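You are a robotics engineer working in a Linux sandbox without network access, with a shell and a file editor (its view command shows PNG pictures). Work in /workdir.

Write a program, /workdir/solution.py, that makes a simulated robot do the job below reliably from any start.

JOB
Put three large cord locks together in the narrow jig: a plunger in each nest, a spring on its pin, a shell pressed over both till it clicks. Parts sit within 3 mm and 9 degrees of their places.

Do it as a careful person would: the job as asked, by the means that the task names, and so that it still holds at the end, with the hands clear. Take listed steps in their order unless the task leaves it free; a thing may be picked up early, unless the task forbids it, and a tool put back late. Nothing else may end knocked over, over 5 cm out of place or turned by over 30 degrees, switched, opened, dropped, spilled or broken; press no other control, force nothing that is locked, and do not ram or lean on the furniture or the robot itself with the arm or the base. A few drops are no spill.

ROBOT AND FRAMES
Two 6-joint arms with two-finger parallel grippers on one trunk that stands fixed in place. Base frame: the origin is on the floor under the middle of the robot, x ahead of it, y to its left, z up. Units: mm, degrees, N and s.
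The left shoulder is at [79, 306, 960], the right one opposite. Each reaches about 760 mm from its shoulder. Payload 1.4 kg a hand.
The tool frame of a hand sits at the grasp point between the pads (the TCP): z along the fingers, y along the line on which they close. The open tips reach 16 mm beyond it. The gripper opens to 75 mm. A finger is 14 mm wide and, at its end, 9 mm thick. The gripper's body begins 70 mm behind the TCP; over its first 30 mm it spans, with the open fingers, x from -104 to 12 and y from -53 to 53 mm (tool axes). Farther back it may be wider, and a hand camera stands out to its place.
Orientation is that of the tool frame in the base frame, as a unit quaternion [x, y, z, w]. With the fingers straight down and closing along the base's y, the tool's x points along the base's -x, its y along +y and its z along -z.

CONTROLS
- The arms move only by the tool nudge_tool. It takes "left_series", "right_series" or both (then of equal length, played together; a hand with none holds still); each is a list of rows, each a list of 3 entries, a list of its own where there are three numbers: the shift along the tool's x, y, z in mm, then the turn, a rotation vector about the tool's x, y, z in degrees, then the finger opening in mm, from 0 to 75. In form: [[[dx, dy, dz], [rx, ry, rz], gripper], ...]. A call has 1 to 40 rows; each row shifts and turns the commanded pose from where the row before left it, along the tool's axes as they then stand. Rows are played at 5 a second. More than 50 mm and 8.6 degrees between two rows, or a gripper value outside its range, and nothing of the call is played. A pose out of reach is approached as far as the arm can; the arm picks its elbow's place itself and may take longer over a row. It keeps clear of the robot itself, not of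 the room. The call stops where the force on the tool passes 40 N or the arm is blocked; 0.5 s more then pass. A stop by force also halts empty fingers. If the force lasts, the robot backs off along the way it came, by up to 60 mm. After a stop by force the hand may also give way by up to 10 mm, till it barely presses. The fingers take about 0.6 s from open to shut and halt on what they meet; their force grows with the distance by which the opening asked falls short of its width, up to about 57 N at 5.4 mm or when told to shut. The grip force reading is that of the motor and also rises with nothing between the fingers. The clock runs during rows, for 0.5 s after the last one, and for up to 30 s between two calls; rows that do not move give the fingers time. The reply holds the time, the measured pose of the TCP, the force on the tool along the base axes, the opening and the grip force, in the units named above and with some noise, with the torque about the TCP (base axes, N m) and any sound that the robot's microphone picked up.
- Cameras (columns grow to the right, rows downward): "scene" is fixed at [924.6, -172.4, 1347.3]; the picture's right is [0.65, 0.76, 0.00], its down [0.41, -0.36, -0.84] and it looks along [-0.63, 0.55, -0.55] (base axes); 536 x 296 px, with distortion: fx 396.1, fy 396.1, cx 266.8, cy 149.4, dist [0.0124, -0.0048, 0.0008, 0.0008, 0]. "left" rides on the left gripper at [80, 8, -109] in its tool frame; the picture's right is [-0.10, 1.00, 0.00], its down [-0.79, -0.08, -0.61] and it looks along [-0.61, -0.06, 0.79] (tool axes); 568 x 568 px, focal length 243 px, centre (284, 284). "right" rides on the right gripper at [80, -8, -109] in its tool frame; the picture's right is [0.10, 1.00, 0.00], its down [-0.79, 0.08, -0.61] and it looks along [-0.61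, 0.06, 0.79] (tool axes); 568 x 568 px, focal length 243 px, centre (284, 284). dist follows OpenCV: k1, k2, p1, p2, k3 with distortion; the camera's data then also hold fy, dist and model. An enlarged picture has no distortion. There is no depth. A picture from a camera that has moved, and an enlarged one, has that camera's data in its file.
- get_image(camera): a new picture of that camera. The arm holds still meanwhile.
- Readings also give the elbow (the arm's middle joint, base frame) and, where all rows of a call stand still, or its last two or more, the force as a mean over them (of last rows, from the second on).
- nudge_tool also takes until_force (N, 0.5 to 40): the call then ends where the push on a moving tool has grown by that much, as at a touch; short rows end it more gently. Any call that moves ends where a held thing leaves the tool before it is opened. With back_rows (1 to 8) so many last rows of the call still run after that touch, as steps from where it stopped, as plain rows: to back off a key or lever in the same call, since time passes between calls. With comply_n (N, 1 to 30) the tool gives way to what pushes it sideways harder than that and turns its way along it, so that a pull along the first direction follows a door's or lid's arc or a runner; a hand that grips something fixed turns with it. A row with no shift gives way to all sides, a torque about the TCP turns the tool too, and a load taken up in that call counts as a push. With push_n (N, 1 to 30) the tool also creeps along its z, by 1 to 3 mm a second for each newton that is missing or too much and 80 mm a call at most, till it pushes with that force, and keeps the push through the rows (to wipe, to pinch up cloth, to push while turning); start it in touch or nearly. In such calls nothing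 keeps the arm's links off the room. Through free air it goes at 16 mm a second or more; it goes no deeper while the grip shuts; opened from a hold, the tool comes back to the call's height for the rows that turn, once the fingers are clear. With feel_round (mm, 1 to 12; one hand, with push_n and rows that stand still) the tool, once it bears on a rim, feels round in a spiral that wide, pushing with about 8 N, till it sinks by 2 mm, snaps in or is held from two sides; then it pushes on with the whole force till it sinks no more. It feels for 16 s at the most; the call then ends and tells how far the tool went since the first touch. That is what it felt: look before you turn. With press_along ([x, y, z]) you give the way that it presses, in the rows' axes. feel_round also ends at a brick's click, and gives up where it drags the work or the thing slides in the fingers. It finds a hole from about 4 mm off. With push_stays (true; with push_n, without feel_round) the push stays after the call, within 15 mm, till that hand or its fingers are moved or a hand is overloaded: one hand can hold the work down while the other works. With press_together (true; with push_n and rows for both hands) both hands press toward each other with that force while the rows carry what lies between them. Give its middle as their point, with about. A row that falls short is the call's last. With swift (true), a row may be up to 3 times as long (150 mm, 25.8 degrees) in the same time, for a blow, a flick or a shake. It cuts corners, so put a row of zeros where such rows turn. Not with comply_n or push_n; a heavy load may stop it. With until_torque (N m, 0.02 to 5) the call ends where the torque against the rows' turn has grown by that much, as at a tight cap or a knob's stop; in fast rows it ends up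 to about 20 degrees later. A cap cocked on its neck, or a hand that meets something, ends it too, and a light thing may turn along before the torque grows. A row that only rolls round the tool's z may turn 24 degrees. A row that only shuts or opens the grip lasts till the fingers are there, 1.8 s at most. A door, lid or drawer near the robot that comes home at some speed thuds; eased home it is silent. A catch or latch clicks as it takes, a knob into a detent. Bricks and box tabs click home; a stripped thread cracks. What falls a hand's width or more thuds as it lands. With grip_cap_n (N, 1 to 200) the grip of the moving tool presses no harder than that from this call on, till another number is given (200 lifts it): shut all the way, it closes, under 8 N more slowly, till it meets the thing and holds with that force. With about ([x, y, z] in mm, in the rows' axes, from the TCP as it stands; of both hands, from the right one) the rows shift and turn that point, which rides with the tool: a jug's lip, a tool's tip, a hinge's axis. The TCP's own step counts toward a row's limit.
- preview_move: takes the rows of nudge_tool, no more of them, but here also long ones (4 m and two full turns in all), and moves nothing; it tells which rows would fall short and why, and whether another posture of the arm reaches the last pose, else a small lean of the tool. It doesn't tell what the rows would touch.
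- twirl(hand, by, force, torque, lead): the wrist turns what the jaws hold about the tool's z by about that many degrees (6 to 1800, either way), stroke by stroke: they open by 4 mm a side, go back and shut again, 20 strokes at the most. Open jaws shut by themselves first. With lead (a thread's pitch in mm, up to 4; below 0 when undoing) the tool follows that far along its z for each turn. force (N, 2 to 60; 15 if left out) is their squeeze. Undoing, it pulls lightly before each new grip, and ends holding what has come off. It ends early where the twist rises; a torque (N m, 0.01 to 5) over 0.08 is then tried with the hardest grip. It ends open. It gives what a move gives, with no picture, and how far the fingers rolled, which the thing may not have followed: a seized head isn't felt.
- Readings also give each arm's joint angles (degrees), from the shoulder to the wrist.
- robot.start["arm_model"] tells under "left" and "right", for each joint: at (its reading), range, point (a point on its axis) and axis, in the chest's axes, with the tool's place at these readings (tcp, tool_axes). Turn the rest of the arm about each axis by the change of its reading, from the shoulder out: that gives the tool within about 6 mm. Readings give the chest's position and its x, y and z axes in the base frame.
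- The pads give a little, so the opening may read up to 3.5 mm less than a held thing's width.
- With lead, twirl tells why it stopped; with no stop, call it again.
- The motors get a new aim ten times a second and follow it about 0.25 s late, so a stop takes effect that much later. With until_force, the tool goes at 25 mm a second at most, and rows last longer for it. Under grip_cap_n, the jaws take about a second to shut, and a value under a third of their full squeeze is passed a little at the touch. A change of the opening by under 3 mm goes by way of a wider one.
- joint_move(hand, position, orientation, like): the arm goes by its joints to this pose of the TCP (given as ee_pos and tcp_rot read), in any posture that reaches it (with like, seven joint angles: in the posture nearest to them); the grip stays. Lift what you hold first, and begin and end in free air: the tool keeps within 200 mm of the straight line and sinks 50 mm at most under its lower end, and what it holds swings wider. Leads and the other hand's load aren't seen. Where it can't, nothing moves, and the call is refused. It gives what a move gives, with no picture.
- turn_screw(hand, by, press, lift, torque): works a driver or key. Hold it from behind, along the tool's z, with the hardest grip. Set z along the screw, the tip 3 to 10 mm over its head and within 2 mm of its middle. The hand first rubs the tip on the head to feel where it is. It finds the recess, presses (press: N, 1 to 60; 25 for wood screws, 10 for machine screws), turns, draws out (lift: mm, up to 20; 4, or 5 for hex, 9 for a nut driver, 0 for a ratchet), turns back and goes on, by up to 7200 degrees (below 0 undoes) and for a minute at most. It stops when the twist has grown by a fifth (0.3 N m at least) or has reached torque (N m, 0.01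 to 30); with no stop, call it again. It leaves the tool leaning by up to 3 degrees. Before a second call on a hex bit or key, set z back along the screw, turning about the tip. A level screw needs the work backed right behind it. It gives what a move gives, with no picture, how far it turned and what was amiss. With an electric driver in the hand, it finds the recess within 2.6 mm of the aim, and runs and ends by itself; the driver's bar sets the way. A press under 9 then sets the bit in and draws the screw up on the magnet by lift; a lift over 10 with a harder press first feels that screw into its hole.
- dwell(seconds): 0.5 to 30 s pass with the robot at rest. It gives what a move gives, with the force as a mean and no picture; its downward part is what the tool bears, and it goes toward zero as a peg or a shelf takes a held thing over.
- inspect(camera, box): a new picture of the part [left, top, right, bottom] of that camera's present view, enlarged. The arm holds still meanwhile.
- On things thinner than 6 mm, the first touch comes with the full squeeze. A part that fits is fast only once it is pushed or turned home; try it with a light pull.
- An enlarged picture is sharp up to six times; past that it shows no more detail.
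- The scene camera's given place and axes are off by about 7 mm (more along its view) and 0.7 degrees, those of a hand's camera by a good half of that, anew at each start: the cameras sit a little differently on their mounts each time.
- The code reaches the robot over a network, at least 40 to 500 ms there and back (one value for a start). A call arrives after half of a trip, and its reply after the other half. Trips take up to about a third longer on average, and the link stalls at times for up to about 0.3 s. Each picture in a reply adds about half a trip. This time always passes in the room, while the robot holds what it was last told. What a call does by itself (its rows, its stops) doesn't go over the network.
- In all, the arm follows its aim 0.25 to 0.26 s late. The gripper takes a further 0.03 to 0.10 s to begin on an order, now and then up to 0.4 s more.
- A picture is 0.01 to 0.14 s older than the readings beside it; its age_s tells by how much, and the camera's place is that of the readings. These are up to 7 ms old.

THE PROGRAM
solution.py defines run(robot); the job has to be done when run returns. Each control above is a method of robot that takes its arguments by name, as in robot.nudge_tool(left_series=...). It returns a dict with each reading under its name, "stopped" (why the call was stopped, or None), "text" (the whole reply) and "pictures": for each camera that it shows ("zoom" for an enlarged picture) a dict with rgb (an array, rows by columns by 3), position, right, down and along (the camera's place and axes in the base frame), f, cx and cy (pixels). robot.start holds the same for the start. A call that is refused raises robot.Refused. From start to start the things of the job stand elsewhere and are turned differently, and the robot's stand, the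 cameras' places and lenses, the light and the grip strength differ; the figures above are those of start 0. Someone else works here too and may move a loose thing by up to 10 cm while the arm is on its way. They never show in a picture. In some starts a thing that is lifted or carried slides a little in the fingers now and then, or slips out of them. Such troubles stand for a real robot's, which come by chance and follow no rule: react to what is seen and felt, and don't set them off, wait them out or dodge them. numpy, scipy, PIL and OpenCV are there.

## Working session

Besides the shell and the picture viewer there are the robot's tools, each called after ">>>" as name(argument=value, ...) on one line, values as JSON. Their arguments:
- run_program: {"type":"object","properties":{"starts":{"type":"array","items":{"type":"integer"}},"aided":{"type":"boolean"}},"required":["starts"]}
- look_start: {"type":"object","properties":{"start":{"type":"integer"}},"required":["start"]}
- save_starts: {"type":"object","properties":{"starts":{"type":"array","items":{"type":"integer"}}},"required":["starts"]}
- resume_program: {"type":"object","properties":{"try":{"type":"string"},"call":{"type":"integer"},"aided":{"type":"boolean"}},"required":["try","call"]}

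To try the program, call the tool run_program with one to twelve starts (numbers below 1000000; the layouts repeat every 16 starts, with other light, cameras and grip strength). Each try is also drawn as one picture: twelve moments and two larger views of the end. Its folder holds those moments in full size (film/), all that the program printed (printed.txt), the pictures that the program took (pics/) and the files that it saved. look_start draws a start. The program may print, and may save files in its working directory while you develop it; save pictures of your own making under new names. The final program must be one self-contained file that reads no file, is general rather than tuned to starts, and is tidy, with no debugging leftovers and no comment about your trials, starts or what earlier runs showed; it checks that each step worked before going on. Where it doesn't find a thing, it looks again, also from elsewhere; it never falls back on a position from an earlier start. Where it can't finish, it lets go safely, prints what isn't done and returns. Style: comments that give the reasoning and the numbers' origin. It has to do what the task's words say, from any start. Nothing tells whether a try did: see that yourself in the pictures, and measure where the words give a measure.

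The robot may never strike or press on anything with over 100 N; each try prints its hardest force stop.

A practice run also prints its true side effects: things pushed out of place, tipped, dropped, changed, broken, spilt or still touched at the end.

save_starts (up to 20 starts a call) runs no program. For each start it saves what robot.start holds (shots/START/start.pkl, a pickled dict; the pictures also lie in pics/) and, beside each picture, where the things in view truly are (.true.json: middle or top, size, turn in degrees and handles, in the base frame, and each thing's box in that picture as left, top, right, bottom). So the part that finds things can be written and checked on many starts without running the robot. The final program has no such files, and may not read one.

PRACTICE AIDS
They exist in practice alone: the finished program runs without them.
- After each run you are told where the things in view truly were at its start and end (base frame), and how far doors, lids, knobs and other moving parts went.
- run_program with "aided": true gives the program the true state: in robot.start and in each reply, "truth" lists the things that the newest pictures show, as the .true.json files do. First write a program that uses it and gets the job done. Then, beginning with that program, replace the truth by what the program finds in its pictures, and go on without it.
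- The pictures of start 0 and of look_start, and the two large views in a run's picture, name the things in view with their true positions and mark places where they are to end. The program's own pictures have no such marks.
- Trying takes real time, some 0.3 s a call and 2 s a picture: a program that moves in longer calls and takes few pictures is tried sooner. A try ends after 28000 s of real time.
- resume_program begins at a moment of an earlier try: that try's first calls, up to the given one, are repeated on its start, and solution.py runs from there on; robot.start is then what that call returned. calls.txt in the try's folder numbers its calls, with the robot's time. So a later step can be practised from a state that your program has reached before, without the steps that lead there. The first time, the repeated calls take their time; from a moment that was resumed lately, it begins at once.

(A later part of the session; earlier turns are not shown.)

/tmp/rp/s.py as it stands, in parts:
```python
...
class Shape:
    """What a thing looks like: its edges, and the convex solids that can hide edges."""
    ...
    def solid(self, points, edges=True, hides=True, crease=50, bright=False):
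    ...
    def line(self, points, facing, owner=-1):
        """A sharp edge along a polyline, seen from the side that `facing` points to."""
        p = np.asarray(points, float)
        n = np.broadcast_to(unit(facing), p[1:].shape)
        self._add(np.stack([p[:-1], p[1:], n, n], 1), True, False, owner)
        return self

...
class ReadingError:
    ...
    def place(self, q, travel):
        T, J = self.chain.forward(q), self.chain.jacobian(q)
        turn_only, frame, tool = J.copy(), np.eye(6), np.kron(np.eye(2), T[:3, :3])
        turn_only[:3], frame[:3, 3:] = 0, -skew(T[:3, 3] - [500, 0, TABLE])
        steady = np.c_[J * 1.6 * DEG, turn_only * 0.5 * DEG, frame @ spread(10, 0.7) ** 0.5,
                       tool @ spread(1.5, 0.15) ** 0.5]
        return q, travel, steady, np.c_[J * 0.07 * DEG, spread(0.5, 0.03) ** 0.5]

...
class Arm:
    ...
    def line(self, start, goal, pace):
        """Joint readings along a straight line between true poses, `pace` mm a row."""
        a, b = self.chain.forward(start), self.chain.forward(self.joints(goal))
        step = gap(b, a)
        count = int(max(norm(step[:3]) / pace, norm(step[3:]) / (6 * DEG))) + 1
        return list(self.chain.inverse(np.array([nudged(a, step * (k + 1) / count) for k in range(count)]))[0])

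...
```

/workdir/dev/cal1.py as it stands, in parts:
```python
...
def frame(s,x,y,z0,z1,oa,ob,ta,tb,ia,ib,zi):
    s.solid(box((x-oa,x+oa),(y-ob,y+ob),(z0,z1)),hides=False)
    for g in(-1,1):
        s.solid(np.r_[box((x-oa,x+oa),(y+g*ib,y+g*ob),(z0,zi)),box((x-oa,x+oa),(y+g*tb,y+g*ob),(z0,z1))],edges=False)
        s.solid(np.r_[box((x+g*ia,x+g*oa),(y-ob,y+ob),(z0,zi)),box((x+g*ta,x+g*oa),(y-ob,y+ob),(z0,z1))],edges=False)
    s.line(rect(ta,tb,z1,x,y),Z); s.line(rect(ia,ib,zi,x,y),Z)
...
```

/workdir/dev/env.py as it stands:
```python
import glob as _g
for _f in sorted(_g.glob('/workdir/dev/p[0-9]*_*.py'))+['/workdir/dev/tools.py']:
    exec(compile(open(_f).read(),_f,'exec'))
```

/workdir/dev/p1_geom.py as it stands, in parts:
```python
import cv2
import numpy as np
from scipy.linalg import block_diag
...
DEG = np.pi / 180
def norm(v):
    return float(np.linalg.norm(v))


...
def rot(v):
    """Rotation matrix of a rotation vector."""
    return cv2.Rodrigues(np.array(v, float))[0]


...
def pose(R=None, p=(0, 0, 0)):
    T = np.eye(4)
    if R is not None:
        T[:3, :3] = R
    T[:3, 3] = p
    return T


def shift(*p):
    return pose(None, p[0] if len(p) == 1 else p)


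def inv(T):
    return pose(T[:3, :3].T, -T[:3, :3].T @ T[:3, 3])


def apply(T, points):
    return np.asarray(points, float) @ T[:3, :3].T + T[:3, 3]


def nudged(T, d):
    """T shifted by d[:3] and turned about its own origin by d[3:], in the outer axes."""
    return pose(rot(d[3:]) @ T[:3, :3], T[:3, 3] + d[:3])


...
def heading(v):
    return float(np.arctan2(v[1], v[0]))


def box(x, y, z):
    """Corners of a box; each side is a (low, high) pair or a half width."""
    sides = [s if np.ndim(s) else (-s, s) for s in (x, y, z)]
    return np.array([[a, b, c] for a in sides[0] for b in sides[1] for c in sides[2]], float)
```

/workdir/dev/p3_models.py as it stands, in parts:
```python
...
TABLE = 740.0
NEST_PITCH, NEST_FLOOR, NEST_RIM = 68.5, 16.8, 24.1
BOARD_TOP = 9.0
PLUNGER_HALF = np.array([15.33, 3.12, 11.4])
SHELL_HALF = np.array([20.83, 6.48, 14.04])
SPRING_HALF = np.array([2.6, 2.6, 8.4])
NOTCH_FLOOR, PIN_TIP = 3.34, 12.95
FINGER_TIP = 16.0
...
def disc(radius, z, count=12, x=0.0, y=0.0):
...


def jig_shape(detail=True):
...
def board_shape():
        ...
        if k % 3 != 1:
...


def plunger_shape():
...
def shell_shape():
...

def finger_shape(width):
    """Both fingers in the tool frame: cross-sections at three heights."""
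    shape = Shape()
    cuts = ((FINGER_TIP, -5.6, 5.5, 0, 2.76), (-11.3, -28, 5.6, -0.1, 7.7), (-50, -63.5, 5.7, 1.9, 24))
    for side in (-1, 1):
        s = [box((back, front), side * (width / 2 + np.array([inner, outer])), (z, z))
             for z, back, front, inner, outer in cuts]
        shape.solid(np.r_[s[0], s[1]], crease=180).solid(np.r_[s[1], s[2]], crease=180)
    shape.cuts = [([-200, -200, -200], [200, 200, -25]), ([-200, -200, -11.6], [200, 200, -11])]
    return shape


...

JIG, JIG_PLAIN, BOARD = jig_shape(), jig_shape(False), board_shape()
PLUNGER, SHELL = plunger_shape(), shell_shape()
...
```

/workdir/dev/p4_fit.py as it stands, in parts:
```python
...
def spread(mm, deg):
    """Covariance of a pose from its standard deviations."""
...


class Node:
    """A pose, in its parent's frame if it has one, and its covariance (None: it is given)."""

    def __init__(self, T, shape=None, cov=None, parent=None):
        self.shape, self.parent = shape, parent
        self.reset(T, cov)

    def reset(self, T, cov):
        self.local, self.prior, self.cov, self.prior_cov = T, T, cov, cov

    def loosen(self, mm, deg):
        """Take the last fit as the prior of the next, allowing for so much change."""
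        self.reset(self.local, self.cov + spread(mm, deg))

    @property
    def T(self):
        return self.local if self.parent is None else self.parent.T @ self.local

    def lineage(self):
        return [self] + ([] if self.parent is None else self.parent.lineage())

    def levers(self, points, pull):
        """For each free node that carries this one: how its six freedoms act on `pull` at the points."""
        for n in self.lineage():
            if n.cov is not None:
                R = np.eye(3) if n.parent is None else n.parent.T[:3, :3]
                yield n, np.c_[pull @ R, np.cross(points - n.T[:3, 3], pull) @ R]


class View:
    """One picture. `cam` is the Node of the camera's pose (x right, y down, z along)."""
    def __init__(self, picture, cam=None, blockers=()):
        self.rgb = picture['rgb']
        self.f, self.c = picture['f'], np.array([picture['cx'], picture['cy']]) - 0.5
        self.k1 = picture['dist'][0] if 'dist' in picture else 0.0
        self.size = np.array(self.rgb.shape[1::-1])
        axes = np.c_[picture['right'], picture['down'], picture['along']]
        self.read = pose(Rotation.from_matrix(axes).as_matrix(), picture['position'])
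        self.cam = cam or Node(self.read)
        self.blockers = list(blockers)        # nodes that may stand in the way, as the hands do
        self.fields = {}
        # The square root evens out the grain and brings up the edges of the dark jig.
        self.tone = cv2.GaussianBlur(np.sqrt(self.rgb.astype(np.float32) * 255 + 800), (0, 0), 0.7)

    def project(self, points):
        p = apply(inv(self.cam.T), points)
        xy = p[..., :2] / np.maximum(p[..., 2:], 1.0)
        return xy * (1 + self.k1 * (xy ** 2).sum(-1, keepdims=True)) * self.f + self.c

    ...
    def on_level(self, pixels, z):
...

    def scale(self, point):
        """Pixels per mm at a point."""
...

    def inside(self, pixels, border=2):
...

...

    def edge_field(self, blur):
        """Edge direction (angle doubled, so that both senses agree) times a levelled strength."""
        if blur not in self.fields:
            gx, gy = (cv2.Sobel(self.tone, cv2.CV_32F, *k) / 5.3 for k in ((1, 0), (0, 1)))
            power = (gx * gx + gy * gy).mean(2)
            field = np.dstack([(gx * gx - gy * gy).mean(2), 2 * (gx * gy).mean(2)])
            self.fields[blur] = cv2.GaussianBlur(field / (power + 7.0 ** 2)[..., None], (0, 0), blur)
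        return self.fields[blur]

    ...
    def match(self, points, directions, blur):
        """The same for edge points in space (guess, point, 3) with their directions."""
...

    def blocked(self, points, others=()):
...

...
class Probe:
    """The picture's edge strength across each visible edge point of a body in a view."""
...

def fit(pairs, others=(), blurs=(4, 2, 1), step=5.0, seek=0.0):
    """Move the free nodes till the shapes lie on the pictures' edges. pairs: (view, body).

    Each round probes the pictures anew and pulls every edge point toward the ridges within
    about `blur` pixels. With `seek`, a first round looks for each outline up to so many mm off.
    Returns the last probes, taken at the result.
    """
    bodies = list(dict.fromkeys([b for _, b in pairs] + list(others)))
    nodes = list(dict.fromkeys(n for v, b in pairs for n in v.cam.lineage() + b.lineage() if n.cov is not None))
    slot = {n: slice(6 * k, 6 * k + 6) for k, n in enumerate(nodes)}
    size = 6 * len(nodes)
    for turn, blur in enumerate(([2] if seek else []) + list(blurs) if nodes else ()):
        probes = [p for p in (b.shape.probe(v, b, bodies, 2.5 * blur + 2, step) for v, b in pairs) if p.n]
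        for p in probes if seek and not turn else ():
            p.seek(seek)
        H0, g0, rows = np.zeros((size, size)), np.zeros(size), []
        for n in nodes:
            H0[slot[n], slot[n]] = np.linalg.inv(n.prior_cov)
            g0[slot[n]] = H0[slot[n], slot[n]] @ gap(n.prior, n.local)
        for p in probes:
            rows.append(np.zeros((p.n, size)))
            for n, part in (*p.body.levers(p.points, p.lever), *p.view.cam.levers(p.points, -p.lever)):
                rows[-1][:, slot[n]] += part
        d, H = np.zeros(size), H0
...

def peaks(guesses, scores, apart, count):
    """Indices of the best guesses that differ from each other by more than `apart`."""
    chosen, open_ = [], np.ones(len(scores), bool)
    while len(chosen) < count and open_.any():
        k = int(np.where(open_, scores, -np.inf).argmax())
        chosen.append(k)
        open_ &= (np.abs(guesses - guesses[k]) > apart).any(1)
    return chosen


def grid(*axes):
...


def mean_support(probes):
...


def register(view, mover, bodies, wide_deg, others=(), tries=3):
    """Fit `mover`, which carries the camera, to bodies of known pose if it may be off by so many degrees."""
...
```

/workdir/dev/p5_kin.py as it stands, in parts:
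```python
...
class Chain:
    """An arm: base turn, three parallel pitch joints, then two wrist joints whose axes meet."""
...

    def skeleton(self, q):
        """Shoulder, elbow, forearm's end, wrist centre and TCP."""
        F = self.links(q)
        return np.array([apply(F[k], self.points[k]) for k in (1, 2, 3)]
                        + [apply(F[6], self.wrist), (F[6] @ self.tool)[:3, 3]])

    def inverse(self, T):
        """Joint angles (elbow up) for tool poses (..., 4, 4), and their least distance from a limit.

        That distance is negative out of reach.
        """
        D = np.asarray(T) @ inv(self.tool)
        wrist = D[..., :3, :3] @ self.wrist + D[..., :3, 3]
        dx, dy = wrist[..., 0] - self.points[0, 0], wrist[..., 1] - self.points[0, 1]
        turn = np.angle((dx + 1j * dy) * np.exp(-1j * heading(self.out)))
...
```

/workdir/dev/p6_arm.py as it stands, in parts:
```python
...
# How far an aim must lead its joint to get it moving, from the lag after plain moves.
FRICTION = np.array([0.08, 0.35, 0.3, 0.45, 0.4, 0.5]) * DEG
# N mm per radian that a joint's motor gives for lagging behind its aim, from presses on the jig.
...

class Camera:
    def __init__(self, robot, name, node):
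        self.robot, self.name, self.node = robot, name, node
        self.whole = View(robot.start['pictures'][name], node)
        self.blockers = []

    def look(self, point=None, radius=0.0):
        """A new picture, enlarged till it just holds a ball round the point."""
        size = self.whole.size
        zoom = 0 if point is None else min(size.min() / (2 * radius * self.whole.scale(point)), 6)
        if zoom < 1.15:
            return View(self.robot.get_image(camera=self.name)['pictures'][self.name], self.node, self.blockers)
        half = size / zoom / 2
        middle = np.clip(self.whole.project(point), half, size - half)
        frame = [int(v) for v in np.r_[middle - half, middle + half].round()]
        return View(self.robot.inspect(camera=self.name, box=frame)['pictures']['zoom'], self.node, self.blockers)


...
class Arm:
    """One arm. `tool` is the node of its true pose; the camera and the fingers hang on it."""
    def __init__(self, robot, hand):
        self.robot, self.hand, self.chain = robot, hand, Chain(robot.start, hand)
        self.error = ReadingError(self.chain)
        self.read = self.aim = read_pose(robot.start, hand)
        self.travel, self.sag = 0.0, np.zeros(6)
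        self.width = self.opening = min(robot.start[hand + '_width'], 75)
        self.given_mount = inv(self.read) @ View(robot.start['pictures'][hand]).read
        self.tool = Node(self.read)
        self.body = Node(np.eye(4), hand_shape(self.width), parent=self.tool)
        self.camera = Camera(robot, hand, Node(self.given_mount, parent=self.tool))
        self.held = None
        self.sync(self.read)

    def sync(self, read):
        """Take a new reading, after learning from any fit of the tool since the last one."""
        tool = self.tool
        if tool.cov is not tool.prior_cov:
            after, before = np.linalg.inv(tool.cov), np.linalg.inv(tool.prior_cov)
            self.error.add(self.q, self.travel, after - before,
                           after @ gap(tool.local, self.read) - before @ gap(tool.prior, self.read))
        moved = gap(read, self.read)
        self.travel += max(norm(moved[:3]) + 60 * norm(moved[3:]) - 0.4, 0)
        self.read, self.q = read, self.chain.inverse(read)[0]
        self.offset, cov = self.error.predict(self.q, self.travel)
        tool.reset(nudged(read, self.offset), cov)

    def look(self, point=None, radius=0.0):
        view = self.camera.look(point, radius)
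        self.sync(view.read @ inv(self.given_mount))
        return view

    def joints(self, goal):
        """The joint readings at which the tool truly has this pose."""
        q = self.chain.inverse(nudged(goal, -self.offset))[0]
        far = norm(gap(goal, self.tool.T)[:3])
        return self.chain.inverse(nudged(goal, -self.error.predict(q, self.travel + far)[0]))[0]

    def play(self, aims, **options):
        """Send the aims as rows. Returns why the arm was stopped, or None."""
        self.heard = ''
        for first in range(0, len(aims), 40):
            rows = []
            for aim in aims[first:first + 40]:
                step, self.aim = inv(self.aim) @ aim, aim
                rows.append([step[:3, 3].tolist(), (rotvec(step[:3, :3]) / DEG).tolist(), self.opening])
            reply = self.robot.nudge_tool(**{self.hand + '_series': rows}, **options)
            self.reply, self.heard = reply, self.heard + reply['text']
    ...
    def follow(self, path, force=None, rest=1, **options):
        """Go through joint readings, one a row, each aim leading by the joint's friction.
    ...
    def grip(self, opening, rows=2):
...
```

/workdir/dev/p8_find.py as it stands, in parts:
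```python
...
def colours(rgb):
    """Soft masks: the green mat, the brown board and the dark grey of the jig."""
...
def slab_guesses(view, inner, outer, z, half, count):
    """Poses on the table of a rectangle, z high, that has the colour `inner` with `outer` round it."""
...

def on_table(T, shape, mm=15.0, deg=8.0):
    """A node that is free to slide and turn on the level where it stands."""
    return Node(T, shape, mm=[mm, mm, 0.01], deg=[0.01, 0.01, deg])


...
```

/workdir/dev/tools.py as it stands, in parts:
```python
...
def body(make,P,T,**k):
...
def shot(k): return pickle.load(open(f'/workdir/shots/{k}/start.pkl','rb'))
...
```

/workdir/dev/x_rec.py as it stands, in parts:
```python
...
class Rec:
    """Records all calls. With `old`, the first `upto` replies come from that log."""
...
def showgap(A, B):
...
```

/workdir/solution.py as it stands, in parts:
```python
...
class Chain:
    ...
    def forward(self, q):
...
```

View /workdir/pics/m.png

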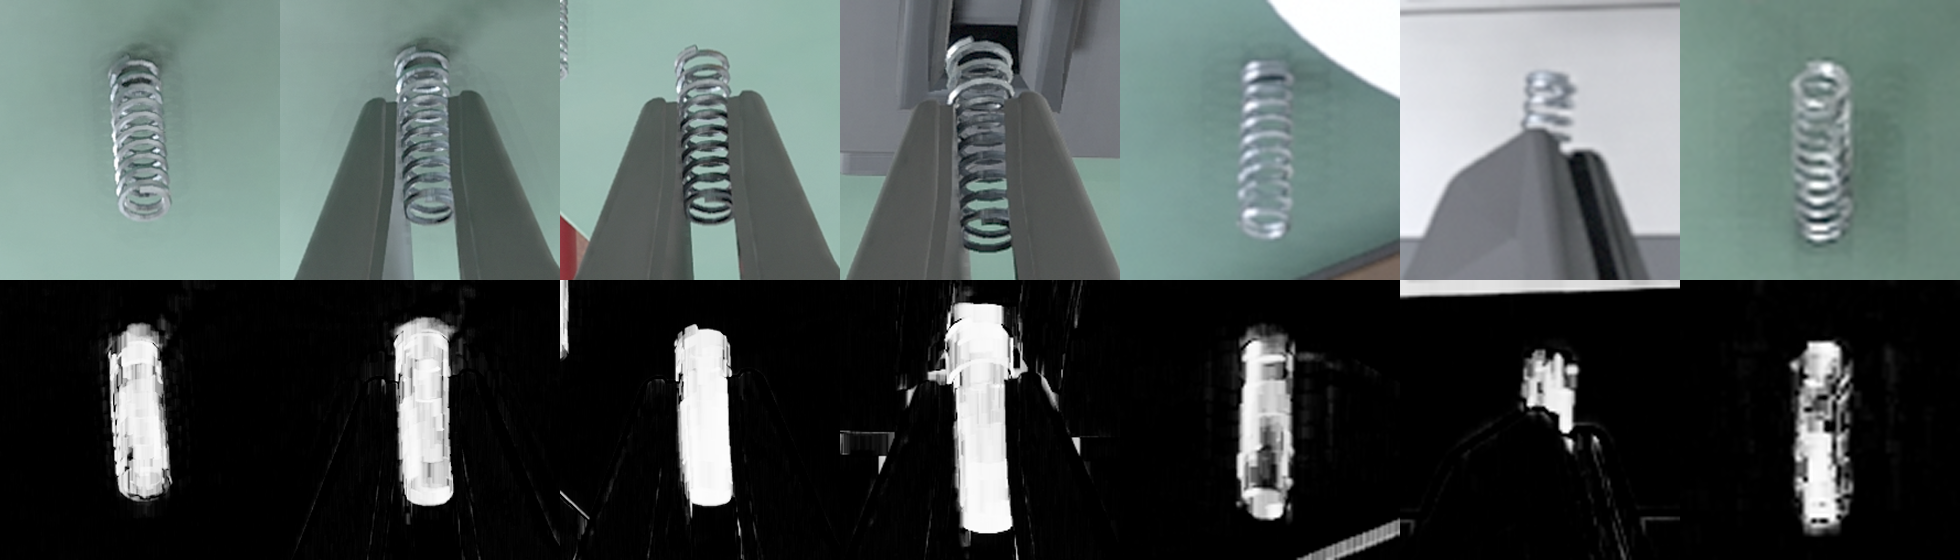

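```bash
cd /workdir/dev; cat e5.py; head -c 5000 ../runs/008_start0/printed.txt
```

```text
def run(robot,old=None,upto=None):
    R=Rec(robot,old,upto); L=Arm(R,'left'); L.opening=14.
    jig=Node(shift(462,466,740),JIG); board=Node(shift(462,328,740),BOARD); L.camera.blockers=[L.body]
    jgo(L,pose(down(180,-30),[510,455,820])); v=L.look([510,440,750],90); print(register(v,L.tool,[jig,board],7))
    qa=L.chain.inverse(L.aim)[0]
    def series(j,steps,pic=False,rows=1):
        out=[];q0=L.q.copy();a0=qa[j];tr=[]
        for s in steps:
            aims=[]
            for k in range(rows): qa[j]+=s*DEG/rows; aims.append(L.chain.forward(qa))
            L.play(aims); out.append([(qa[j]-a0)/DEG,*((L.q-q0)/DEG)])
            if pic:
                v=L.look([530,466,760],40); fit([(v,jig)],seek=5); tr.append(L.tool.T[:3,3]@[-.34,.94,0])
        out=np.array(out); print('joint',j,'rows',rows,'lag0',((a0-q0[j])/DEG).round(2)); print(' aim ',out[:,0]); print(' read',out[:,1+j]); print(' others',np.delete(out[:,1:],j,1).std(0))
        if pic: print(' true',np.array(tr)-tr[0])
    series(0,[.08]*9+[-.08]*12,True)
    for j in(1,2,3):
        series(j,[-.12]*11+[.12]*13)
        series(j,[-.5]*4+[.5]*4)
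        series(j,[-.5]*4+[.5]*4,rows=4)
    series(4,[-.15]*10+[.15]*12)
0.9527577280687014
joint 0 rows 1 lag0 0.02
 aim  [ 0.08  0.16  0.24  0.32  0.4   0.48  0.56  0.64  0.72  0.64  0.56  0.48  0.4   0.32  0.24  0.16  0.08  0.   -0.08 -0.16 -0.24]
 read [ 0.05  0.05  0.13  0.25  0.42  0.36  0.37  0.48  0.48  0.5   0.51  0.36  0.27  0.24  0.22  0.19  0.26  0.16  0.16 -0.01 -0.02]
 others [0.07 0.09 0.09 0.1  0.06]
 true [ 0.   -0.08 -0.09 -0.22 -0.84 -1.33 -1.46 -1.86 -1.97 -2.12 -2.19 -2.24 -2.37 -2.43 -2.48 -2.55 -2.63 -2.6  -2.52 -1.15 -1.05]
joint 1 rows 1 lag0 0.21
 aim  [-0.12 -0.24 -0.36 -0.48 -0.6  -0.72 -0.84 -0.96 -1.08 -1.2  -1.32 -1.2  -1.08 -0.96 -0.84 -0.72 -0.6  -0.48 -0.36 -0.24 -0.12  0.    0.12  0.24]
 read [ 0.03 -0.    0.01 -0.02 -0.03 -0.3  -0.34 -0.31 -0.29 -0.69 -0.81 -0.8  -0.83 -0.8  -0.66 -0.58 -0.57 -0.49 -0.45 -0.48 -0.18 -0.12 -0.09 -0.02]
 others [0.06 0.21 0.22 0.05 0.04]
joint 1 rows 1 lag0 0.47
 aim  [-0.5 -1.  -1.5 -2.  -1.5 -1.  -0.5  0. ]
 read [ 0.04 -0.13 -0.72 -1.16 -1.04 -0.64 -0.24  0.  ]
 others [0.04 0.2  0.09 0.04 0.04]
joint 1 rows 4 lag0 0.47
 aim  [-0.5 -1.  -1.5 -2.  -1.5 -1.  -0.5  0. ]
 read [ 0.03 -0.19 -0.64 -1.24 -1.19 -0.95 -0.65  0.11]
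 others [0.06 0.18 0.12 0.05 0.06]
joint 2 rows 1 lag0 -0.31
 aim  [-0.12 -0.24 -0.36 -0.48 -0.6  -0.72 -0.84 -0.96 -1.08 -1.2  -1.32 -1.2  -1.08 -0.96 -0.84 -0.72 -0.6  -0.48 -0.36 -0.24 -0.12  0.    0.12  0.24]
 read [-0.16 -0.3  -0.88 -1.03 -1.13 -1.25 -1.09 -1.08 -1.3  -1.48 -1.62 -1.69 -1.69 -1.09 -1.23 -0.8  -0.59 -0.66 -0.54 -0.37 -0.23 -0.06 -0.06  0.22]
 others [0.06 0.06 0.11 0.05 0.06]
joint 2 rows 1 lag0 -0.29
 aim  [-0.5 -1.  -1.5 -2.  -1.5 -1.  -0.5  0. ]
 read [-0.46 -1.07 -1.33 -1.98 -1.94 -1.17 -0.79 -0.17]
 others [0.07 0.04 0.11 0.06 0.03]
joint 2 rows 4 lag0 -0.12
 aim  [-0.5 -1.  -1.5 -2.  -1.5 -1.  -0.5  0. ]
 read [-0.58 -1.29 -1.37 -1.91 -1.24 -0.89 -0.41 -0.28]
 others [0.05 0.05 0.12 0.04 0.04]
joint 3 rows 1 lag0 0.05
 aim  [-0.12 -0.24 -0.36 -0.48 -0.6  -0.72 -0.84 -0.96 -1.08 -1.2  -1.32 -1.2  -1.08 -0.96 -0.84 -0.72 -0.6  -0.48 -0.36 -0.24 -0.12  0.    0.12  0.24]
 read [-0.01 -0.04  0.06  0.04  0.02 -0.05 -0.39 -0.33 -0.33 -0.61 -0.63 -0.64 -0.59 -0.75 -0.75 -0.79 -0.78 -0.84 -0.86 -0.6  -0.68 -0.53 -0.56 -0.28]
 others [0.06 0.05 0.21 0.06 0.04]
joint 3 rows 1 lag0 0.57
 aim  [-0.5 -1.  -1.5 -2.  -1.5 -1.  -0.5  0. ]
 read [ 0.25  0.13 -0.31 -0.67 -0.92 -0.65 -0.52 -0.1 ]
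 others [0.07 0.04 0.1  0.08 0.05]
joint 3 rows 4 lag0 0.67
 aim  [-0.5 -1.  -1.5 -2.  -1.5 -1.  -0.5  0. ]
 read [-0.06  0.03 -0.66 -0.67 -0.93 -0.79 -0.52  0.03]
 others [0.08 0.04 0.16 0.05 0.03]
joint 4 rows 1 lag0 -0.2
 aim  [-0.15 -0.3  -0.45 -0.6  -0.75 -0.9  -1.05 -1.2  -1.35 -1.5  -1.35 -1.2  -1.05 -0.9  -0.75 -0.6  -0.45 -0.3  -0.15  0.    0.15  0.3 ]
 read [ 0.01 -0.12 -0.12 -0.09 -0.64 -0.6  -0.61 -0.81 -0.8  -1.17 -1.33 -1.33 -1.32 -1.33 -1.13 -1.15 -1.15 -1.23 -0.59 -0.58 -0.61 -0.47]
 others [0.06 0.04 0.12 0.12 0.05]
```

```bash
cd /workdir/dev; mkdir -p old2; cp p*_*.py old2/; python - <<'E'
import re
s=open('p3_models.py').read()
s=s[:s.index("JIG, JIG_PLAIN, BOARD =")]
s+='''class Coil(Shape):
    """A spring has no outline of its own: it is fitted as a cylinder to the patch of its wires."""

    def probe(self, view, body, *rest):
        return Probe(view.wires(body.T), body, *rest)


def leaflet_shape():
    """An A3 sheet that leans back by 30 degrees on a stand."""
    sheet = [[-210, -96.5, 0], [-210, 55, 264], [210, 55, 264], [210, -96.5, 0], [-210, -96.5, 0]]
    return Shape().solid(np.r_[sheet, box(210, 96.5, (0, 0))], edges=False).line(sheet, [0, -0.87, 0.5], 0)


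def block(x, y, z):
    return Shape().solid(box(x, y, z), edges=False)


JIG, JIG_PLAIN, BOARD, LEAFLET = jig_shape(), jig_shape(False), board_shape(), leaflet_shape()
# The jig is screwed to the bench, so the bench's own things are given in the jig's frame:
# the mat, the part of it that belongs to this job, the sideboard and the next work place.
MAT = (-700, 280), (-320, 400)
WORK = (-310, 280), (-320, 200)
SIDEBOARD = (285, 800), (-100, 900), (0, 306)
NEXT_PLACE = (-700, -315), (-320, 100), (0, 45)
NEXT_LEAFLET = shift(-487, 192, 0)
# The robot's cross bar, in the base frame.
CROSS_BAR = (-165, 165), (-430, 430), (785, 850)


class Kind:
    """A kind of part.

    rests: how it can lie on a level surface, as turns from upright.
    twins: the turns that leave it looking the same.
    grips: the axis that the fingers close along and the point that they aim at.
    squeeze: by how many mm the fingers are asked to shut further than the part is thick.
    seat: the height of its middle over the table when it is in its place.
    """

    def __init__(self, name, shape, half, rests, twins, grips, squeeze, seat):
        self.name, self.shape, self.half, self.grips = name, shape, half, grips
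        self.rests = [rot(turn * DEG) for turn in rests]
        self.twins = np.array([pose(R) for R in twins])
        self.squeeze, self.seat = squeeze, seat

    def height(self, R):
        """Of its middle over the surface that it rests on."""
        return float(-(self.shape.corners @ R[2]).min())


HALF_TURN = [np.eye(3), rot(Z * np.pi)]
PLUNGER = Kind('plunger', plunger_shape(), PLUNGER_HALF, [0 * X, 90 * X, 90 * Y], HALF_TURN,
               [(1, 5.5), (0, 4.0)], 3.0, NEST_FLOOR + PLUNGER_HALF[2] + 0.6)
SPRING = Kind('spring', Coil().solid(np.r_[disc(2.6, -8.4, 24), disc(2.6, 8.4, 24)], hides=False, crease=180,
                                     bright=True), SPRING_HALF, [0 * X, 90 * X],
              [rot(Z * k * 15 * DEG) for k in range(24)],
              [(1, 6.5)], 3.2, PLUNGER.seat + NOTCH_FLOOR + SPRING_HALF[2])
SHELL = Kind('shell', shell_shape(), SHELL_HALF, [0 * X, 90 * X, 180 * X], HALF_TURN,
             [(1, 4.0), (0, 1.5)], 6.0, PLUNGER.seat + 11)
KINDS = PLUNGER, SPRING, SHELL
'''
open('p3_models.py','w').write(s)

s=open('p4_fit.py').read()
s=s.replace('''    def edge_field(self, blur):''','''    def ripple(self, kernel):
        """Near 1 where light and dark alternate within the kernel, but 0 at a plain edge."""
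        depth = (cv2.morphologyEx(self.tone, cv2.MORPH_CLOSE, kernel)
                 - cv2.morphologyEx(self.tone, cv2.MORPH_OPEN, kernel)).mean(2)
        return depth ** 2 / (depth ** 2 + 10.0 ** 2)

    def wires(self, T):
        """This view, redrawn to be bright where wires cross the axis of a spring at T."""
        a, b = self.project(apply(T, [-Z, Z]))
        way, size = round(heading(b - a) / (10 * DEG)) % 18, max(round(self.scale(T[:3, 3])), 2)
        if (way, size) not in self.redrawn:
            # The kernel is 2 mm long, a little more than the pitch.
            end = np.round(size * np.array([np.cos(way * 10 * DEG), np.sin(way * 10 * DEG)])).astype(int)
            kernel = cv2.line(np.zeros((2 * size + 1,) * 2, np.uint8), (size - end).tolist(),
                              (size + end).tolist(), 1)
            patch = cv2.morphologyEx(self.ripple(kernel), cv2.MORPH_CLOSE, round_kernel(0.7 * size))
            view = self.redrawn[way, size] = copy.copy(self)
            view.tone = np.dstack([cv2.GaussianBlur(patch * 100, (0, 0), 0.5 + 0.12 * size)] * 3)
            view.fields = {}
        return self.redrawn[way, size]

    def edge_field(self, blur):''')
s=s.replace("        self.fields = {}\n        # The square","        self.fields, self.redrawn = {}, {}\n        # The square")
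s=s.replace('''class Node:''','''def round_kernel(radius):
    return cv2.getStructuringElement(cv2.MORPH_ELLIPSE, (2 * max(round(radius), 1) + 1,) * 2)


class Node:''')
open('p4_fit.py','w').write(s)
s=open('p1_geom.py').read()
s=s.replace("import cv2\n","import copy\n\nimport cv2\n")
open('p1_geom.py','w').write(s)

s=open('p5_kin.py').read()
a=s.index("    def skeleton(self, q):"); b=s.index("    def inverse(self, T):")
s=s[:a]+'''    def skeleton(self, q):
        """Shoulder, elbow, forearm's end and wrist centre for joint angles (..., 6)."""
        pitch = np.cumsum(q[..., 1:4], -1)
        flat = self.flat[0] + np.cumsum(np.diff(self.flat) * np.exp(-1j * pitch), -1)
        flat = np.concatenate([np.full_like(flat[..., :1], self.flat[0]), flat], -1)
        way = heading(self.out) + q[..., :1] * np.sign(self.axes[0, 2])
        return np.stack([self.points[0, 0] + flat.real * np.cos(way),
                         self.points[0, 1] + flat.real * np.sin(way), flat.imag], -1)

'''+s[b:]
open('p5_kin.py','w').write(s)
E
python - <<'E'
exec(open('/workdir/dev/env.py').read())
st=shot(0); ch=Chain(st,'left'); print(ch.skeleton(np.array([[-50,-15,105,70,90,0],[-50,-10,95,80,90,0]])*DEG).round())
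print(ch.points.round(1),ch.axes.round(3),ch.tool.round(2),ch.wrist,ch.flat)
E
```

```text
[[[  73.  315.  960.]
  [  29.  263. 1215.]
  [ 187.  451. 1275.]
  [ 203.  470. 1205.]]

 [[  73.  315.  960.]
  [  43.  280. 1220.]
  [ 197.  463. 1301.]
  [ 209.  478. 1229.]]]
[[  60.1  300.1  919. ]
 [  80.1  300.1  959.9]
 [  80.   300.  1223.9]
 [  20.1  300.1 1468.9]
 [ -19.4  300.2 1542.9]
 [  20.1  264.9 1542.8]] [[ 0.  0. -1.]
 [ 0.  1.  0.]
 [ 0.  1. -0.]
 [ 0.  1. -0.]
 [-1.  0.  0.]
 [ 0.  1.  0.]] [[   1.      0.     -0.     64.04]
 [  -0.     -0.     -1.    133.88]
 [  -0.      1.     -0.   1542.8 ]
 [   0.      0.      0.      1.  ]] [  20.09  300.16 1542.91] [(20.020239640113715+959.9j), (19.984262744706072+1223.8738375796047j), (-40.006307444470174+1468.8996959337283j), (-39.97099235418402+1542.9060406233743j)]
```

```bash
cd /workdir/dev; python - <<'E'
s=open('p1_geom.py').read()
s=s.replace("import copy\n","import copy\nimport functools\n")
open('p1_geom.py','w').write(s)

s=open('p3_models.py').read()
s=s.replace('''def finger_shape(width):
    """Both fingers in the tool frame: cross-sections at three heights."""
    shape = Shape()
    cuts = ((FINGER_TIP, -5.6, 5.5, 0, 2.76), (-11.3, -28, 5.6, -0.1, 7.7), (-50, -63.5, 5.7, 1.9, 24))
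''','''# A finger's cross-sections in the tool frame: z, then its back and front (x), inside and outside (y).
FINGER = np.array([(-50, -63.5, 5.7, 1.9, 24), (-11.3, -28, 5.6, -0.1, 7.7), (FINGER_TIP, -5.6, 5.5, 0, 2.76)])


def finger_shape(width):
    shape = Shape()
''').replace("for z, back, front, inner, outer in cuts]","for z, back, front, inner, outer in FINGER]")
open('p3_models.py','w').write(s)

s=open('p4_fit.py').read()
s=s.replace('''    about `blur` pixels. With `seek`, a first round looks for each outline up to so many mm off.
''','''    about `blur` pixels. With `seek`, a first round looks for the last outline up to so many mm off.
''')
s=s.replace('''    nodes = list(dict.fromkeys(n for v, b in pairs for n in v.cam.lineage() + b.lineage() if n.cov is not None))
''','''    nodes = free_nodes(pairs)
''')
s=s.replace('''        probes = [p for p in (b.shape.probe(v, b, bodies, 2.5 * blur + 2, step) for v, b in pairs) if p.n]
        for p in probes if seek and not turn else ():
            p.seek(seek)
''','''        probes = [b.shape.probe(v, b, bodies, 2.5 * blur + 2, step) for v, b in pairs]
        if seek and not turn and probes[-1].n:
            probes[-1].seek(seek)
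        probes = [p for p in probes if p.n]
''')
s=s.replace('''def fit(pairs, others=()''','''def free_nodes(pairs):
    return list(dict.fromkeys(n for view, body in pairs for n in view.cam.lineage() + body.lineage()
                              if n.cov is not None))


def fit(pairs, others=()''')
s=s.replace('''def peaks(guesses''','''def observe(sights, others=(), least=0.55):
    """Fit one (view, body, seek) after the other, keeping only those that the pictures bear out.

    Right fits have a support of 0.7 or more, wrong ones 0.5 or less.
    Returns each one's support, 0 if it was not kept, or None if too little of it is in sight.
    """
    others = [*others, *(body for _, body, _ in sights)]
    kept, before, result = [], [], []
    for view, body, seek in sights:
        if Probe(view, body, others, 2).n < 10:
            result.append(None)
            continue
        pairs = kept + [(view, body)]
        saved = [(n, n.local, n.cov) for n in free_nodes(pairs)]
        after = [p.support() for p in fit(pairs, others, seek=seek)]
        if after[-1] >= least and all(new > old - 0.12 for new, old in zip(after, before)):
            kept, before = pairs, after
            result.append(after[-1])
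        else:
            for n, local, cov in saved:
                n.local, n.cov = local, cov
            result.append(0.0)
    return result


def peaks(guesses''')
open('p4_fit.py','w').write(s)

s=open('p6_arm.py').read()
s=s.replace("FRICTION = np.array([0.08, 0.35, 0.3, 0.45, 0.4, 0.5]) * DEG","FRICTION = np.array([0.1, 0.33, 0.0, 0.45, 0.35, 0.4]) * DEG")
s=s.replace('''        self.held = None
''','''        self.limbs = Node(np.eye(4))
''')
s=s.replace('''        tool.reset(nudged(read, self.offset), cov)
''','''        tool.reset(nudged(read, self.offset), cov)
        self.limbs.shape = Shape()
        bones = self.chain.skeleton(self.q)
        for a, b in zip(bones, bones[1:]):
            self.limbs.shape.solid(np.r_[a + LINK_BALL, b + LINK_BALL], edges=False)

    def calibrate(self):
        """Find the camera's true place on the hand from how it sees the fingers, open and nearly shut."""
        mount, tool = self.camera.node, self.tool
        mount.reset(self.given_mount, spread(4, 0.5))
        tool.reset(tool.local, None)
        wide = View(self.robot.start['pictures'][self.hand], mount), Node(np.eye(4), finger_shape(self.width),
                                                                         parent=tool)
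        fit([wide], blurs=(6, 4, 2, 1), step=3, seek=10)
        self.grip(14, 4)
        close = self.look(self.tool.T[:3, 3], 36), Node(np.eye(4), finger_shape(self.width), parent=tool)
        close[0].blockers = []
        tool.reset(tool.local, None)
        fit([wide, close], blurs=(4, 2, 1, 1), step=3, seek=3)
        mount.reset(mount.local, None)
        self.sync(self.read)
''')
s=s.replace('''class Camera:''','''LINK_BALL = np.r_[box(28, 28, 28), 48 * np.eye(3), -48 * np.eye(3)]


class Camera:''')
s=s.rstrip()+'\n\n\n'
open('p6_arm.py','w').write(s)
E
cat > p7_space.py <<'E'
# ----------------------------------------------------------------------------
# Keeping clear of things.
# ----------------------------------------------------------------------------
def prism(T, x, y, z, pad=0.0):
    """The planes of a box that is carried down to the floor: what clears it may rise straight up."""
    planes = [[1, 0, 0, -x[1]], [-1, 0, 0, x[0]], [0, 1, 0, -y[1]], [0, -1, 0, y[0]], [0, 0, 1, -z[1]]]
    return (np.array(planes) - [0, 0, 0, pad]) @ inv(T)


def prism_round(node, pad=0.0):
    """The upright prism that holds a node's shape, turned like its flattest axis."""
    axes = node.T[:3, :3].T
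    frame = pose(rot(Z * heading(axes[np.abs(axes[:, 2]).argmin()])), node.T[:3, 3])
    corners = apply(inv(frame) @ node.T, node.shape.corners)
    return prism(frame, *np.c_[corners.min(0), corners.max(0)], pad)


def leaflet_prism(T, pad):
    planes = [[1, 0, 0, -210], [-1, 0, 0, -210], [0, -0.867, 0.498, -83.7], [0, 0.988, 0.155, -95.3], [0, 0, 1, -265]]
    return (np.array(planes) - [0, 0, 0, pad]) @ inv(T)


@functools.cache
def hand_balls(width):
    """The hand as balls (x, y, z, radius) in the tool frame.

    The eyes guide only the fingertips, so farther back the radii grow by what 1.5 degrees would make.
    """
    points = []
    for z in (16, 14, 11.5, 9, 6, 3, 0, -4, -8, -11.3, -17, -24, -31, -38, -44, -50):
        back, front, inner, outer = (np.interp(z, FINGER[:, 0], FINGER[:, k]) for k in range(1, 5))
        sides = width / 2 + np.array([inner, outer])
        points.append(grid(np.linspace(back, front, 3 if z > 5 else 5), np.r_[sides, -sides], [z]))
    points.append(grid(np.linspace(-104, 12, 9), np.linspace(-53, 53, 9), [-70]))
    points.append(grid(np.linspace(-104, 12, 3), np.linspace(-53, 53, 3), [-100]))
    points = np.concatenate(points)
    radii = 0.026 * np.maximum(np.linalg.norm(points - [0, 0, FINGER_TIP], axis=1) - 8, 0)
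    camera = [[80, 8, -109, 21], [80, -8, -109, 21], [55, 0, -112, 17], [30, 0, -115, 17]]
    wrist = [[-44, 0, z, 46] for z in (-120, -150, -180)]
    return np.r_[np.c_[points, radii], camera, wrist]


class Space:
    """The room's obstacles as convex prisms. Floors are those that fingertips may come close to."""

    def __init__(self, floors, others):
        self.floors, self.planes = len(floors), np.array([*floors, *others], np.float32)

    def gaps(self, points):
        """(..., 3) -> (..., obstacle): distance from each, a little low near its edges."""
        points = np.asarray(points, np.float32)
        return functools.reduce(np.maximum, (points @ p[:, :3].T + p[:, 3] for p in self.planes.transpose(1, 0, 2)))

    def hand(self, tools, balls):
        """For tool poses (n, 4, 4): how far the fingertips stay off the floors, and all else off all."""
        points = balls[:, :3] @ tools[:, :3, :3].transpose(0, 2, 1) + tools[:, None, :3, 3]
        gaps = self.gaps(points) - balls[:, 3:].astype(np.float32)
        tips = (balls[:, 2] > 0) & (balls[:, 3] < 1)
        floor = gaps[:, tips, :self.floors].min((1, 2))
        gaps[:, tips, :self.floors] = np.inf
        return floor, gaps.min((1, 2))

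    def links(self, chain, q):
        """How far the forearm and the wrist stay off all, for joint angles (n, 6)."""
        _, elbow, fore, wrist = np.moveaxis(chain.skeleton(q), 1, 0)
        return self.gaps([elbow, (2 * elbow + fore) / 3, (elbow + 2 * fore) / 3, fore, wrist]).min((0, 2)) - 55

    def near(self, point, reach):
        """Without the obstacles that are out of reach of a point."""
        keep = self.gaps(point) < reach
        keep[:self.floors] = True
        return Space(self.planes[:self.floors], self.planes[keep][self.floors:])


# Out of the way of the other arm and of the scene camera: drawn in, raised and turned outward.
PARKED = {'left': np.array([-50, -10, 95, 78, 90, 0]) * DEG, 'right': np.array([50, -10, 95, 78, 90, 0]) * DEG}


def joint_line(chain, a, b, pace):
    """Joint angles evenly from a to b, so that the tool goes about `pace` mm a row."""
    far = norm(chain.forward(a)[:3, 3] - chain.forward(b)[:3, 3])
    count = int(max(far / pace, np.abs(b - a).max() / (0.2 * pace * DEG))) + 1
    return a + (b - a) * np.linspace(0, 1, count + 1)[1:, None]


def route(arm, goal, space, load=None, pace=30.0):
    """Joint readings that take the arm to the readings `goal`: up, across and down, as low as is safe."""
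    chain = arm.chain
    balls = hand_balls(round(max(arm.width, arm.opening)))
    if load is not None:
        balls = np.r_[balls, np.c_[apply(load.local, box(*load.kind.half)), np.ones(8)]]

    def raised(q, z):
        T = chain.forward(q)
        rise = max(z - T[2, 3], 0)
        steps = np.linspace(0, rise, int(rise / (0.6 * pace)) + 2)
        path, room = chain.inverse(np.array([shift(0, 0, s) @ T for s in steps]))
        return path[:max(int(np.cumprod(room > 2 * DEG).sum()), 1)]

    def clearance(path):
        tools = np.array([nudged(chain.forward(q), arm.offset) for q in path])
        return min(np.min(space.hand(tools, balls)), space.links(chain, path).min())

    best = None
    for z in TABLE + np.array([45, 60, 80, 105, 140, 190, 250]):
        up, down = raised(arm.q, z), raised(goal, z)[::-1]
        drawn_in = [np.r_[q[0], PARKED[arm.hand][1:]] for q in (up[-1], down[0])]
        for stops in [[]] + ([drawn_in[:1], drawn_in[1:], drawn_in] if z > TABLE + 100 else []):
            corners = [up[-1], *stops, down[0]]
            room = min(clearance(np.r_[[a], joint_line(chain, a, b, 10)]) for a, b in zip(corners, corners[1:]))
            # Corners are cut by a few mm on the move, so the arm rests for a row at each.
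            across = [q for a, b in zip(corners, corners[1:]) for q in (a, *joint_line(chain, a, b, pace))]
            path = [*up[1:], *across, *down]
            if room >= 12:
                return path
            if best is None or room > best[0]:
                best = room, path
    return best[1] if best[0] > 3 else None


E
python - <<'E'
s=open('/workdir/dev/p8_find.py').read()
s=s[:s.index("def on_table(")]
s+='''def on_level(T, shape, mm=15.0, deg=8.0):
    """A node that is free to slide and turn on the level where it stands."""
    return Node(T, shape, spread([mm, mm, 0.01], [0.01, 0.01, deg]))


def slide_fit(views, body, span, span_deg, others=()):
    """Search round a body's pose on its level with the cameras held still, then fit it."""
    probes = [p for p in (Probe(v, body, others, 2, 3.0) for v in views) if p.n >= 20]
    if not probes:
        return 0.0
    centre = body.T[:3, 3]
    step = max(1.5 / probes[0].view.scale(centre), span / 12)
    moves = grid(*[np.arange(-span, span + 0.1, step)] * 2, np.linspace(-span_deg, span_deg, 13) * DEG)
    R = Rotation.from_rotvec(moves[:, 2:] * Z).as_matrix().transpose(0, 2, 1)
    scores = 0
    for p in probes:
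        pick = np.linspace(0, p.n - 1, 120).astype(int)
        scores = scores + p.view.match((p.points[pick] - centre) @ R + centre + (moves * [1, 1, 0])[:, None],
                                       p.directions[pick] @ R, max(1, round(0.7 * step * p.view.scale(centre))))
    start, results = body.T, []
    pairs = [(p.view.frozen(), body) for p in probes]
    for k in peaks(moves * [1, 1, 100], scores, 2.5 * step, 3):
        body.reset(nudged(start, np.r_[moves[k, :2], 0, 0, 0, moves[k, 2]]), body.prior_cov)
        results.append((mean_support(fit(pairs, others, (5, 3, 2, 1), 4.0)), body.local))
    support, T = max(results, key=lambda r: r[0])
    body.reset(T, body.prior_cov)
    return support


'''
open('/workdir/dev/p8_find.py','w').write(s)
s=open('/workdir/dev/p4_fit.py').read()
s=s.replace('''    def project(self, points):''','''    def frozen(self):
        """This view with the camera taken as given, where it is now."""
        view = copy.copy(self)
        view.cam, view.redrawn = Node(self.cam.T), {}
        return view

    def project(self, points):''')
open('/workdir/dev/p4_fit.py','w').write(s)
E
cat > p9_bench.py <<'E'
class Unfinished(Exception):
    """The job cannot go on."""


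class Bench:
    """The robot's picture of its work place. All poses are reckoned from the jig's."""

    def __init__(self, robot):
        self.arms = [Arm(robot, hand) for hand in ('left', 'right')]
        self.scene = Camera(robot, 'scene', Node(View(robot.start['pictures']['scene']).read))
        self.blockers = [Node(np.eye(4), block(*CROSS_BAR))] + [n for a in self.arms for n in (a.body, a.limbs)]
        for camera in (self.scene, *(a.camera for a in self.arms)):
            camera.blockers = self.blockers
        self.jig = self.board = self.leaflet = None
        self.parts = []

    def survey(self):
        for arm in self.arms:
            arm.calibrate()
            arm.follow(joint_line(arm.chain, arm.q, PARKED[arm.hand], 35))
        if not self.find_jig(self.scene):
            raise Unfinished('the jig was not found')
        self.blockers += [Node(self.jig.T, block(*SIDEBOARD)), Node(self.jig.T @ NEXT_LEAFLET, LEAFLET)]
        self.anchor()

    def find_jig(self, camera):
        """The brown board stands out best. The jig is about 138 mm behind it."""
        whole = camera.look()
        green, brown, _ = colours(whole.rgb)
        for guess in slab_guesses(whole, brown, green, TABLE + BOARD_TOP, (110, 64), 3):
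            view, found = camera.look(guess[:3, 3] + TABLE * Z, 170), []
            for turn in HALF_TURN:
                board = on_level(shift(0, 0, TABLE) @ guess @ pose(turn), BOARD)
                support = slide_fit([view], board, 30, 8)
                jig = on_level(board.T @ shift(0, 138, 0), JIG_PLAIN)
                found.append((support + slide_fit([view], jig, 45, 10, [board]), board, jig))
            print([round(f[0], 2) for f in found])
            support, self.board, self.jig = max(found, key=lambda f: f[0])
            if support > 0.9:
                return True
        return False

    def anchor(self):
        """Settle the scene camera, the jig and the board together; from then on the jig is given."""
        cam, jig, board = self.scene.node, self.jig, self.board
        cam.reset(cam.local, spread(8, 0.8))
        jig.shape = JIG
        views = [self.scene.look(T[:3, 3], 70) for T in (jig.T, board.T)]
        pairs = [(v, b) for v in views for b in (board, jig)]
        for seek in (0, 0):
            probes = fit(pairs, blurs=(6, 4, 2, 1))
        print('anchor', [round(p.support(), 2) for p in probes], [p.n for p in probes])
        jig.reset(jig.local, None)
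        fit(pairs, blurs=(2, 1))
        self.anchor_views = views
E
cat > e7.py <<'E'
def run(robot,old=None):
    R=Rec(robot,old); B=Bench(R); B.survey(); J=B.jig.T
    print('jig',J[:3,3],heading(J[:,0])/DEG,'board',showgap(inv(J)@B.board.T,np.eye(4)))
    for n in(B.scene.node,B.board): n.reset(n.local,None)
    seen={}
    def note():
        for t in R.last[2].get('truth',[]):
            if 'large lock' in t['name']: seen[(t['name'],tuple(t['centre']))]=t
    sc=B.scene; sc.look(); note()
    pts=apply(J,grid(np.arange(*WORK[0],20),np.arange(*WORK[1],20),[10])); uv=sc.whole.project(pts); ok=sc.whole.inside(uv)&~View.blocked(type('V',(),dict(blockers=B.blockers,cam=sc.node)),pts)
    lo,hi=uv[ok].min(0)-6,uv[ok].max(0)+6; size=sc.whole.size/3; n=np.ceil((hi-lo-20)/(size-20)).astype(int)
    for c in grid(*[np.linspace(l+s/2,h-s/2,k) for l,h,s,k in zip(lo,hi,size,n)]):
        c=np.clip(c,size/2,sc.whole.size-size/2); R.inspect(camera='scene',box=[int(v) for v in np.r_[c-size/2,c+size/2].round()]); note()
    floors=[prism(J,*MAT,(0,0))]
    space=Space(floors,[prism(J,(-300,280),(-300,100),(0,45)),prism(J,*SIDEBOARD,10),prism(J,(-270,270),(30,400),(0,270)),leaflet_prism(J@NEXT_LEAFLET,10),prism(np.eye(4),*CROSS_BAR,5)])
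    for arm in B.arms:
        for target in ([0,-60,0],[170,-40,0]) if arm.hand=='left' else ([60,-60,0],):
            P=apply(J,target); best=None
            az=heading(arm.chain.points[0]-P)
            for d in(260,330,400):
                for tilt in(0,-12,-25):
                    for da in(0,-25,25):
                        Rm=down(az/DEG+da,tilt); M=arm.given_mount; T=pose(Rm,P-Rm@M[:3,2]*d-Rm@M[:3,3]); q,room=arm.chain.inverse(T)
                        if room>5*DEG and q[2]>40*DEG and space.hand(T[None],hand_balls(60))[1][0]>25 and best is None: best=q
            if best is None: print('no view',arm.hand,target); continue
            arm.opening=60.; path=route(arm,best,space)
            if path is None: print('no route'); continue
            print(arm.hand,target,len(path),arm.follow(path))
            v=arm.look(); note(); print('fix',register(v,arm.tool,[B.jig,B.board],7 if not arm.error.places else 2),showgap(arm.tool.T,arm.tool.prior))
            arm.look(P,150); note()
        arm.follow(route(arm,PARKED[arm.hand],space))
    for t in list(seen.values()):
        print(t['name'],t['centre'],t['yaw'],t['tilt']); sc.look(np.array(t['centre']),30)
E
cat > mk.sh <<'E'
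#!/bin/bash
# usage: mk.sh eN.py  -> experiment build ; mk.sh -> final build
cd /workdir/dev
if [ -n "$1" ]; then cat p[0-9]*_*.py x_rec.py x_exp.py "$@" > ../solution.py; else cat p[0-9]*_*.py > ../solution.py; fi
python -m py_compile ../solution.py
E
chmod +x mk.sh; ./mk.sh e7.py
cat > t24.py <<'E'
exec(open('/workdir/solution.py').read()); import pickle,time
class F:
    def __init__(s,k): s.start=pickle.load(open(f'/workdir/shots/{k}/start.pkl','rb'))
    def get_image(s,camera): return s.start
    def inspect(s,camera,box): return {'pictures':{'zoom':s.start['pictures'][camera]}}
for k in range(16):
    t=time.time(); B=Bench(F(k)); ok=B.find_jig(B.scene); B.blockers+=[Node(B.jig.T, block(*SIDEBOARD))]; B.anchor(); print(k,ok,B.jig.T[:3,3],heading(B.jig.T[:,0])/DEG,round(time.time()-t,1))
E
python t24.py
```

```text
[1.92, 1.41]
anchor [0.97, 0.97, 0.97, 0.97] [145, 119, 145, 119]
0 True [453.43 467.04 740.  ] 0.2078457196041877 5.5
[1.33, 1.78]
anchor [0.91, 0.9, 0.91, 0.9] [147, 126, 147, 126]
1 True [586.61 153.57 740.  ] -44.3882941753977 5.2
[1.29, 1.71]
anchor [0.92, 0.75, 0.92, 0.75] [125, 111, 125, 111]
2 True [532.26 172.24 740.  ] -31.610132470136787 4.8
[1.45, 1.83]
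anchor [0.9, 0.93, 0.9, 0.93] [133, 100, 133, 100]
3 True [554.48  42.76 740.  ] -45.91484828032891 4.9
[1.4, 1.85]
anchor [0.92, 0.95, 0.92, 0.95] [156, 137, 156, 137]
4 True [626.94  30.56 740.  ] -45.92279637044078 5.5
[1.54, 1.87]
anchor [0.96, 0.93, 0.96, 0.93] [148, 124, 148, 124]
5 True [645.79  80.95 740.  ] -45.31599022761949 5.4
[1.09, 1.86]
anchor [0.83, 0.77, 0.83, 0.77] [123, 130, 123, 130]
6 True [580.51   4.1  740.  ] -50.72568464935708 5.1
[0.64, 0.35]
[1.17, 0.95]
anchor [0.53, 0.72, 0.53, 0.72] [103, 16, 103, 16]
7 True [ 452.72 -121.93  740.  ] 165.58172741292123 7.4
[1.21, 1.83]
anchor [0.91, 0.92, 0.91, 0.92] [107, 122, 107, 122]
8 True [535.27  96.34 740.  ] -45.06056298478874 4.7
[1.47, 1.82]
anchor [0.95, 0.76, 0.95, 0.76] [123, 106, 123, 106]
9 True [607.72 156.46 740.  ] -29.834072509443917 4.3
[1.35, 1.82]
anchor [0.73, 0.91, 0.73, 0.91] [140, 123, 140, 123]
10 True [584.88  -5.71 740.  ] -45.168512718762784 4.3
[1.88, 1.51]
anchor [0.91, 0.85, 0.91, 0.85] [97, 110, 97, 110]
11 True [474.82 410.58 740.  ] -5.3662624875217055 4.5
[1.15, 1.71]
anchor [0.89, 0.71, 0.89, 0.71] [111, 40, 111, 40]
12 True [621.72  81.47 740.  ] -76.10660397930262 4.8
[1.82, 1.36]
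anchor [0.93, 0.82, 0.93, 0.82] [117, 101, 117, 101]
13 True [455.66 411.01 740.  ] 2.8699269654791797 4.3
[1.86, 1.51]
anchor [0.93, 0.95, 0.93, 0.95] [144, 123, 144, 123]
14 True [453.39 420.17 740.  ] -0.1850724121824296 3.8
[1.24, 1.89]
anchor [0.93, 0.96, 0.93, 0.96] [139, 117, 139, 117]
15 True [575.46 -14.27 740.  ] -44.566257076034184 3.8
```

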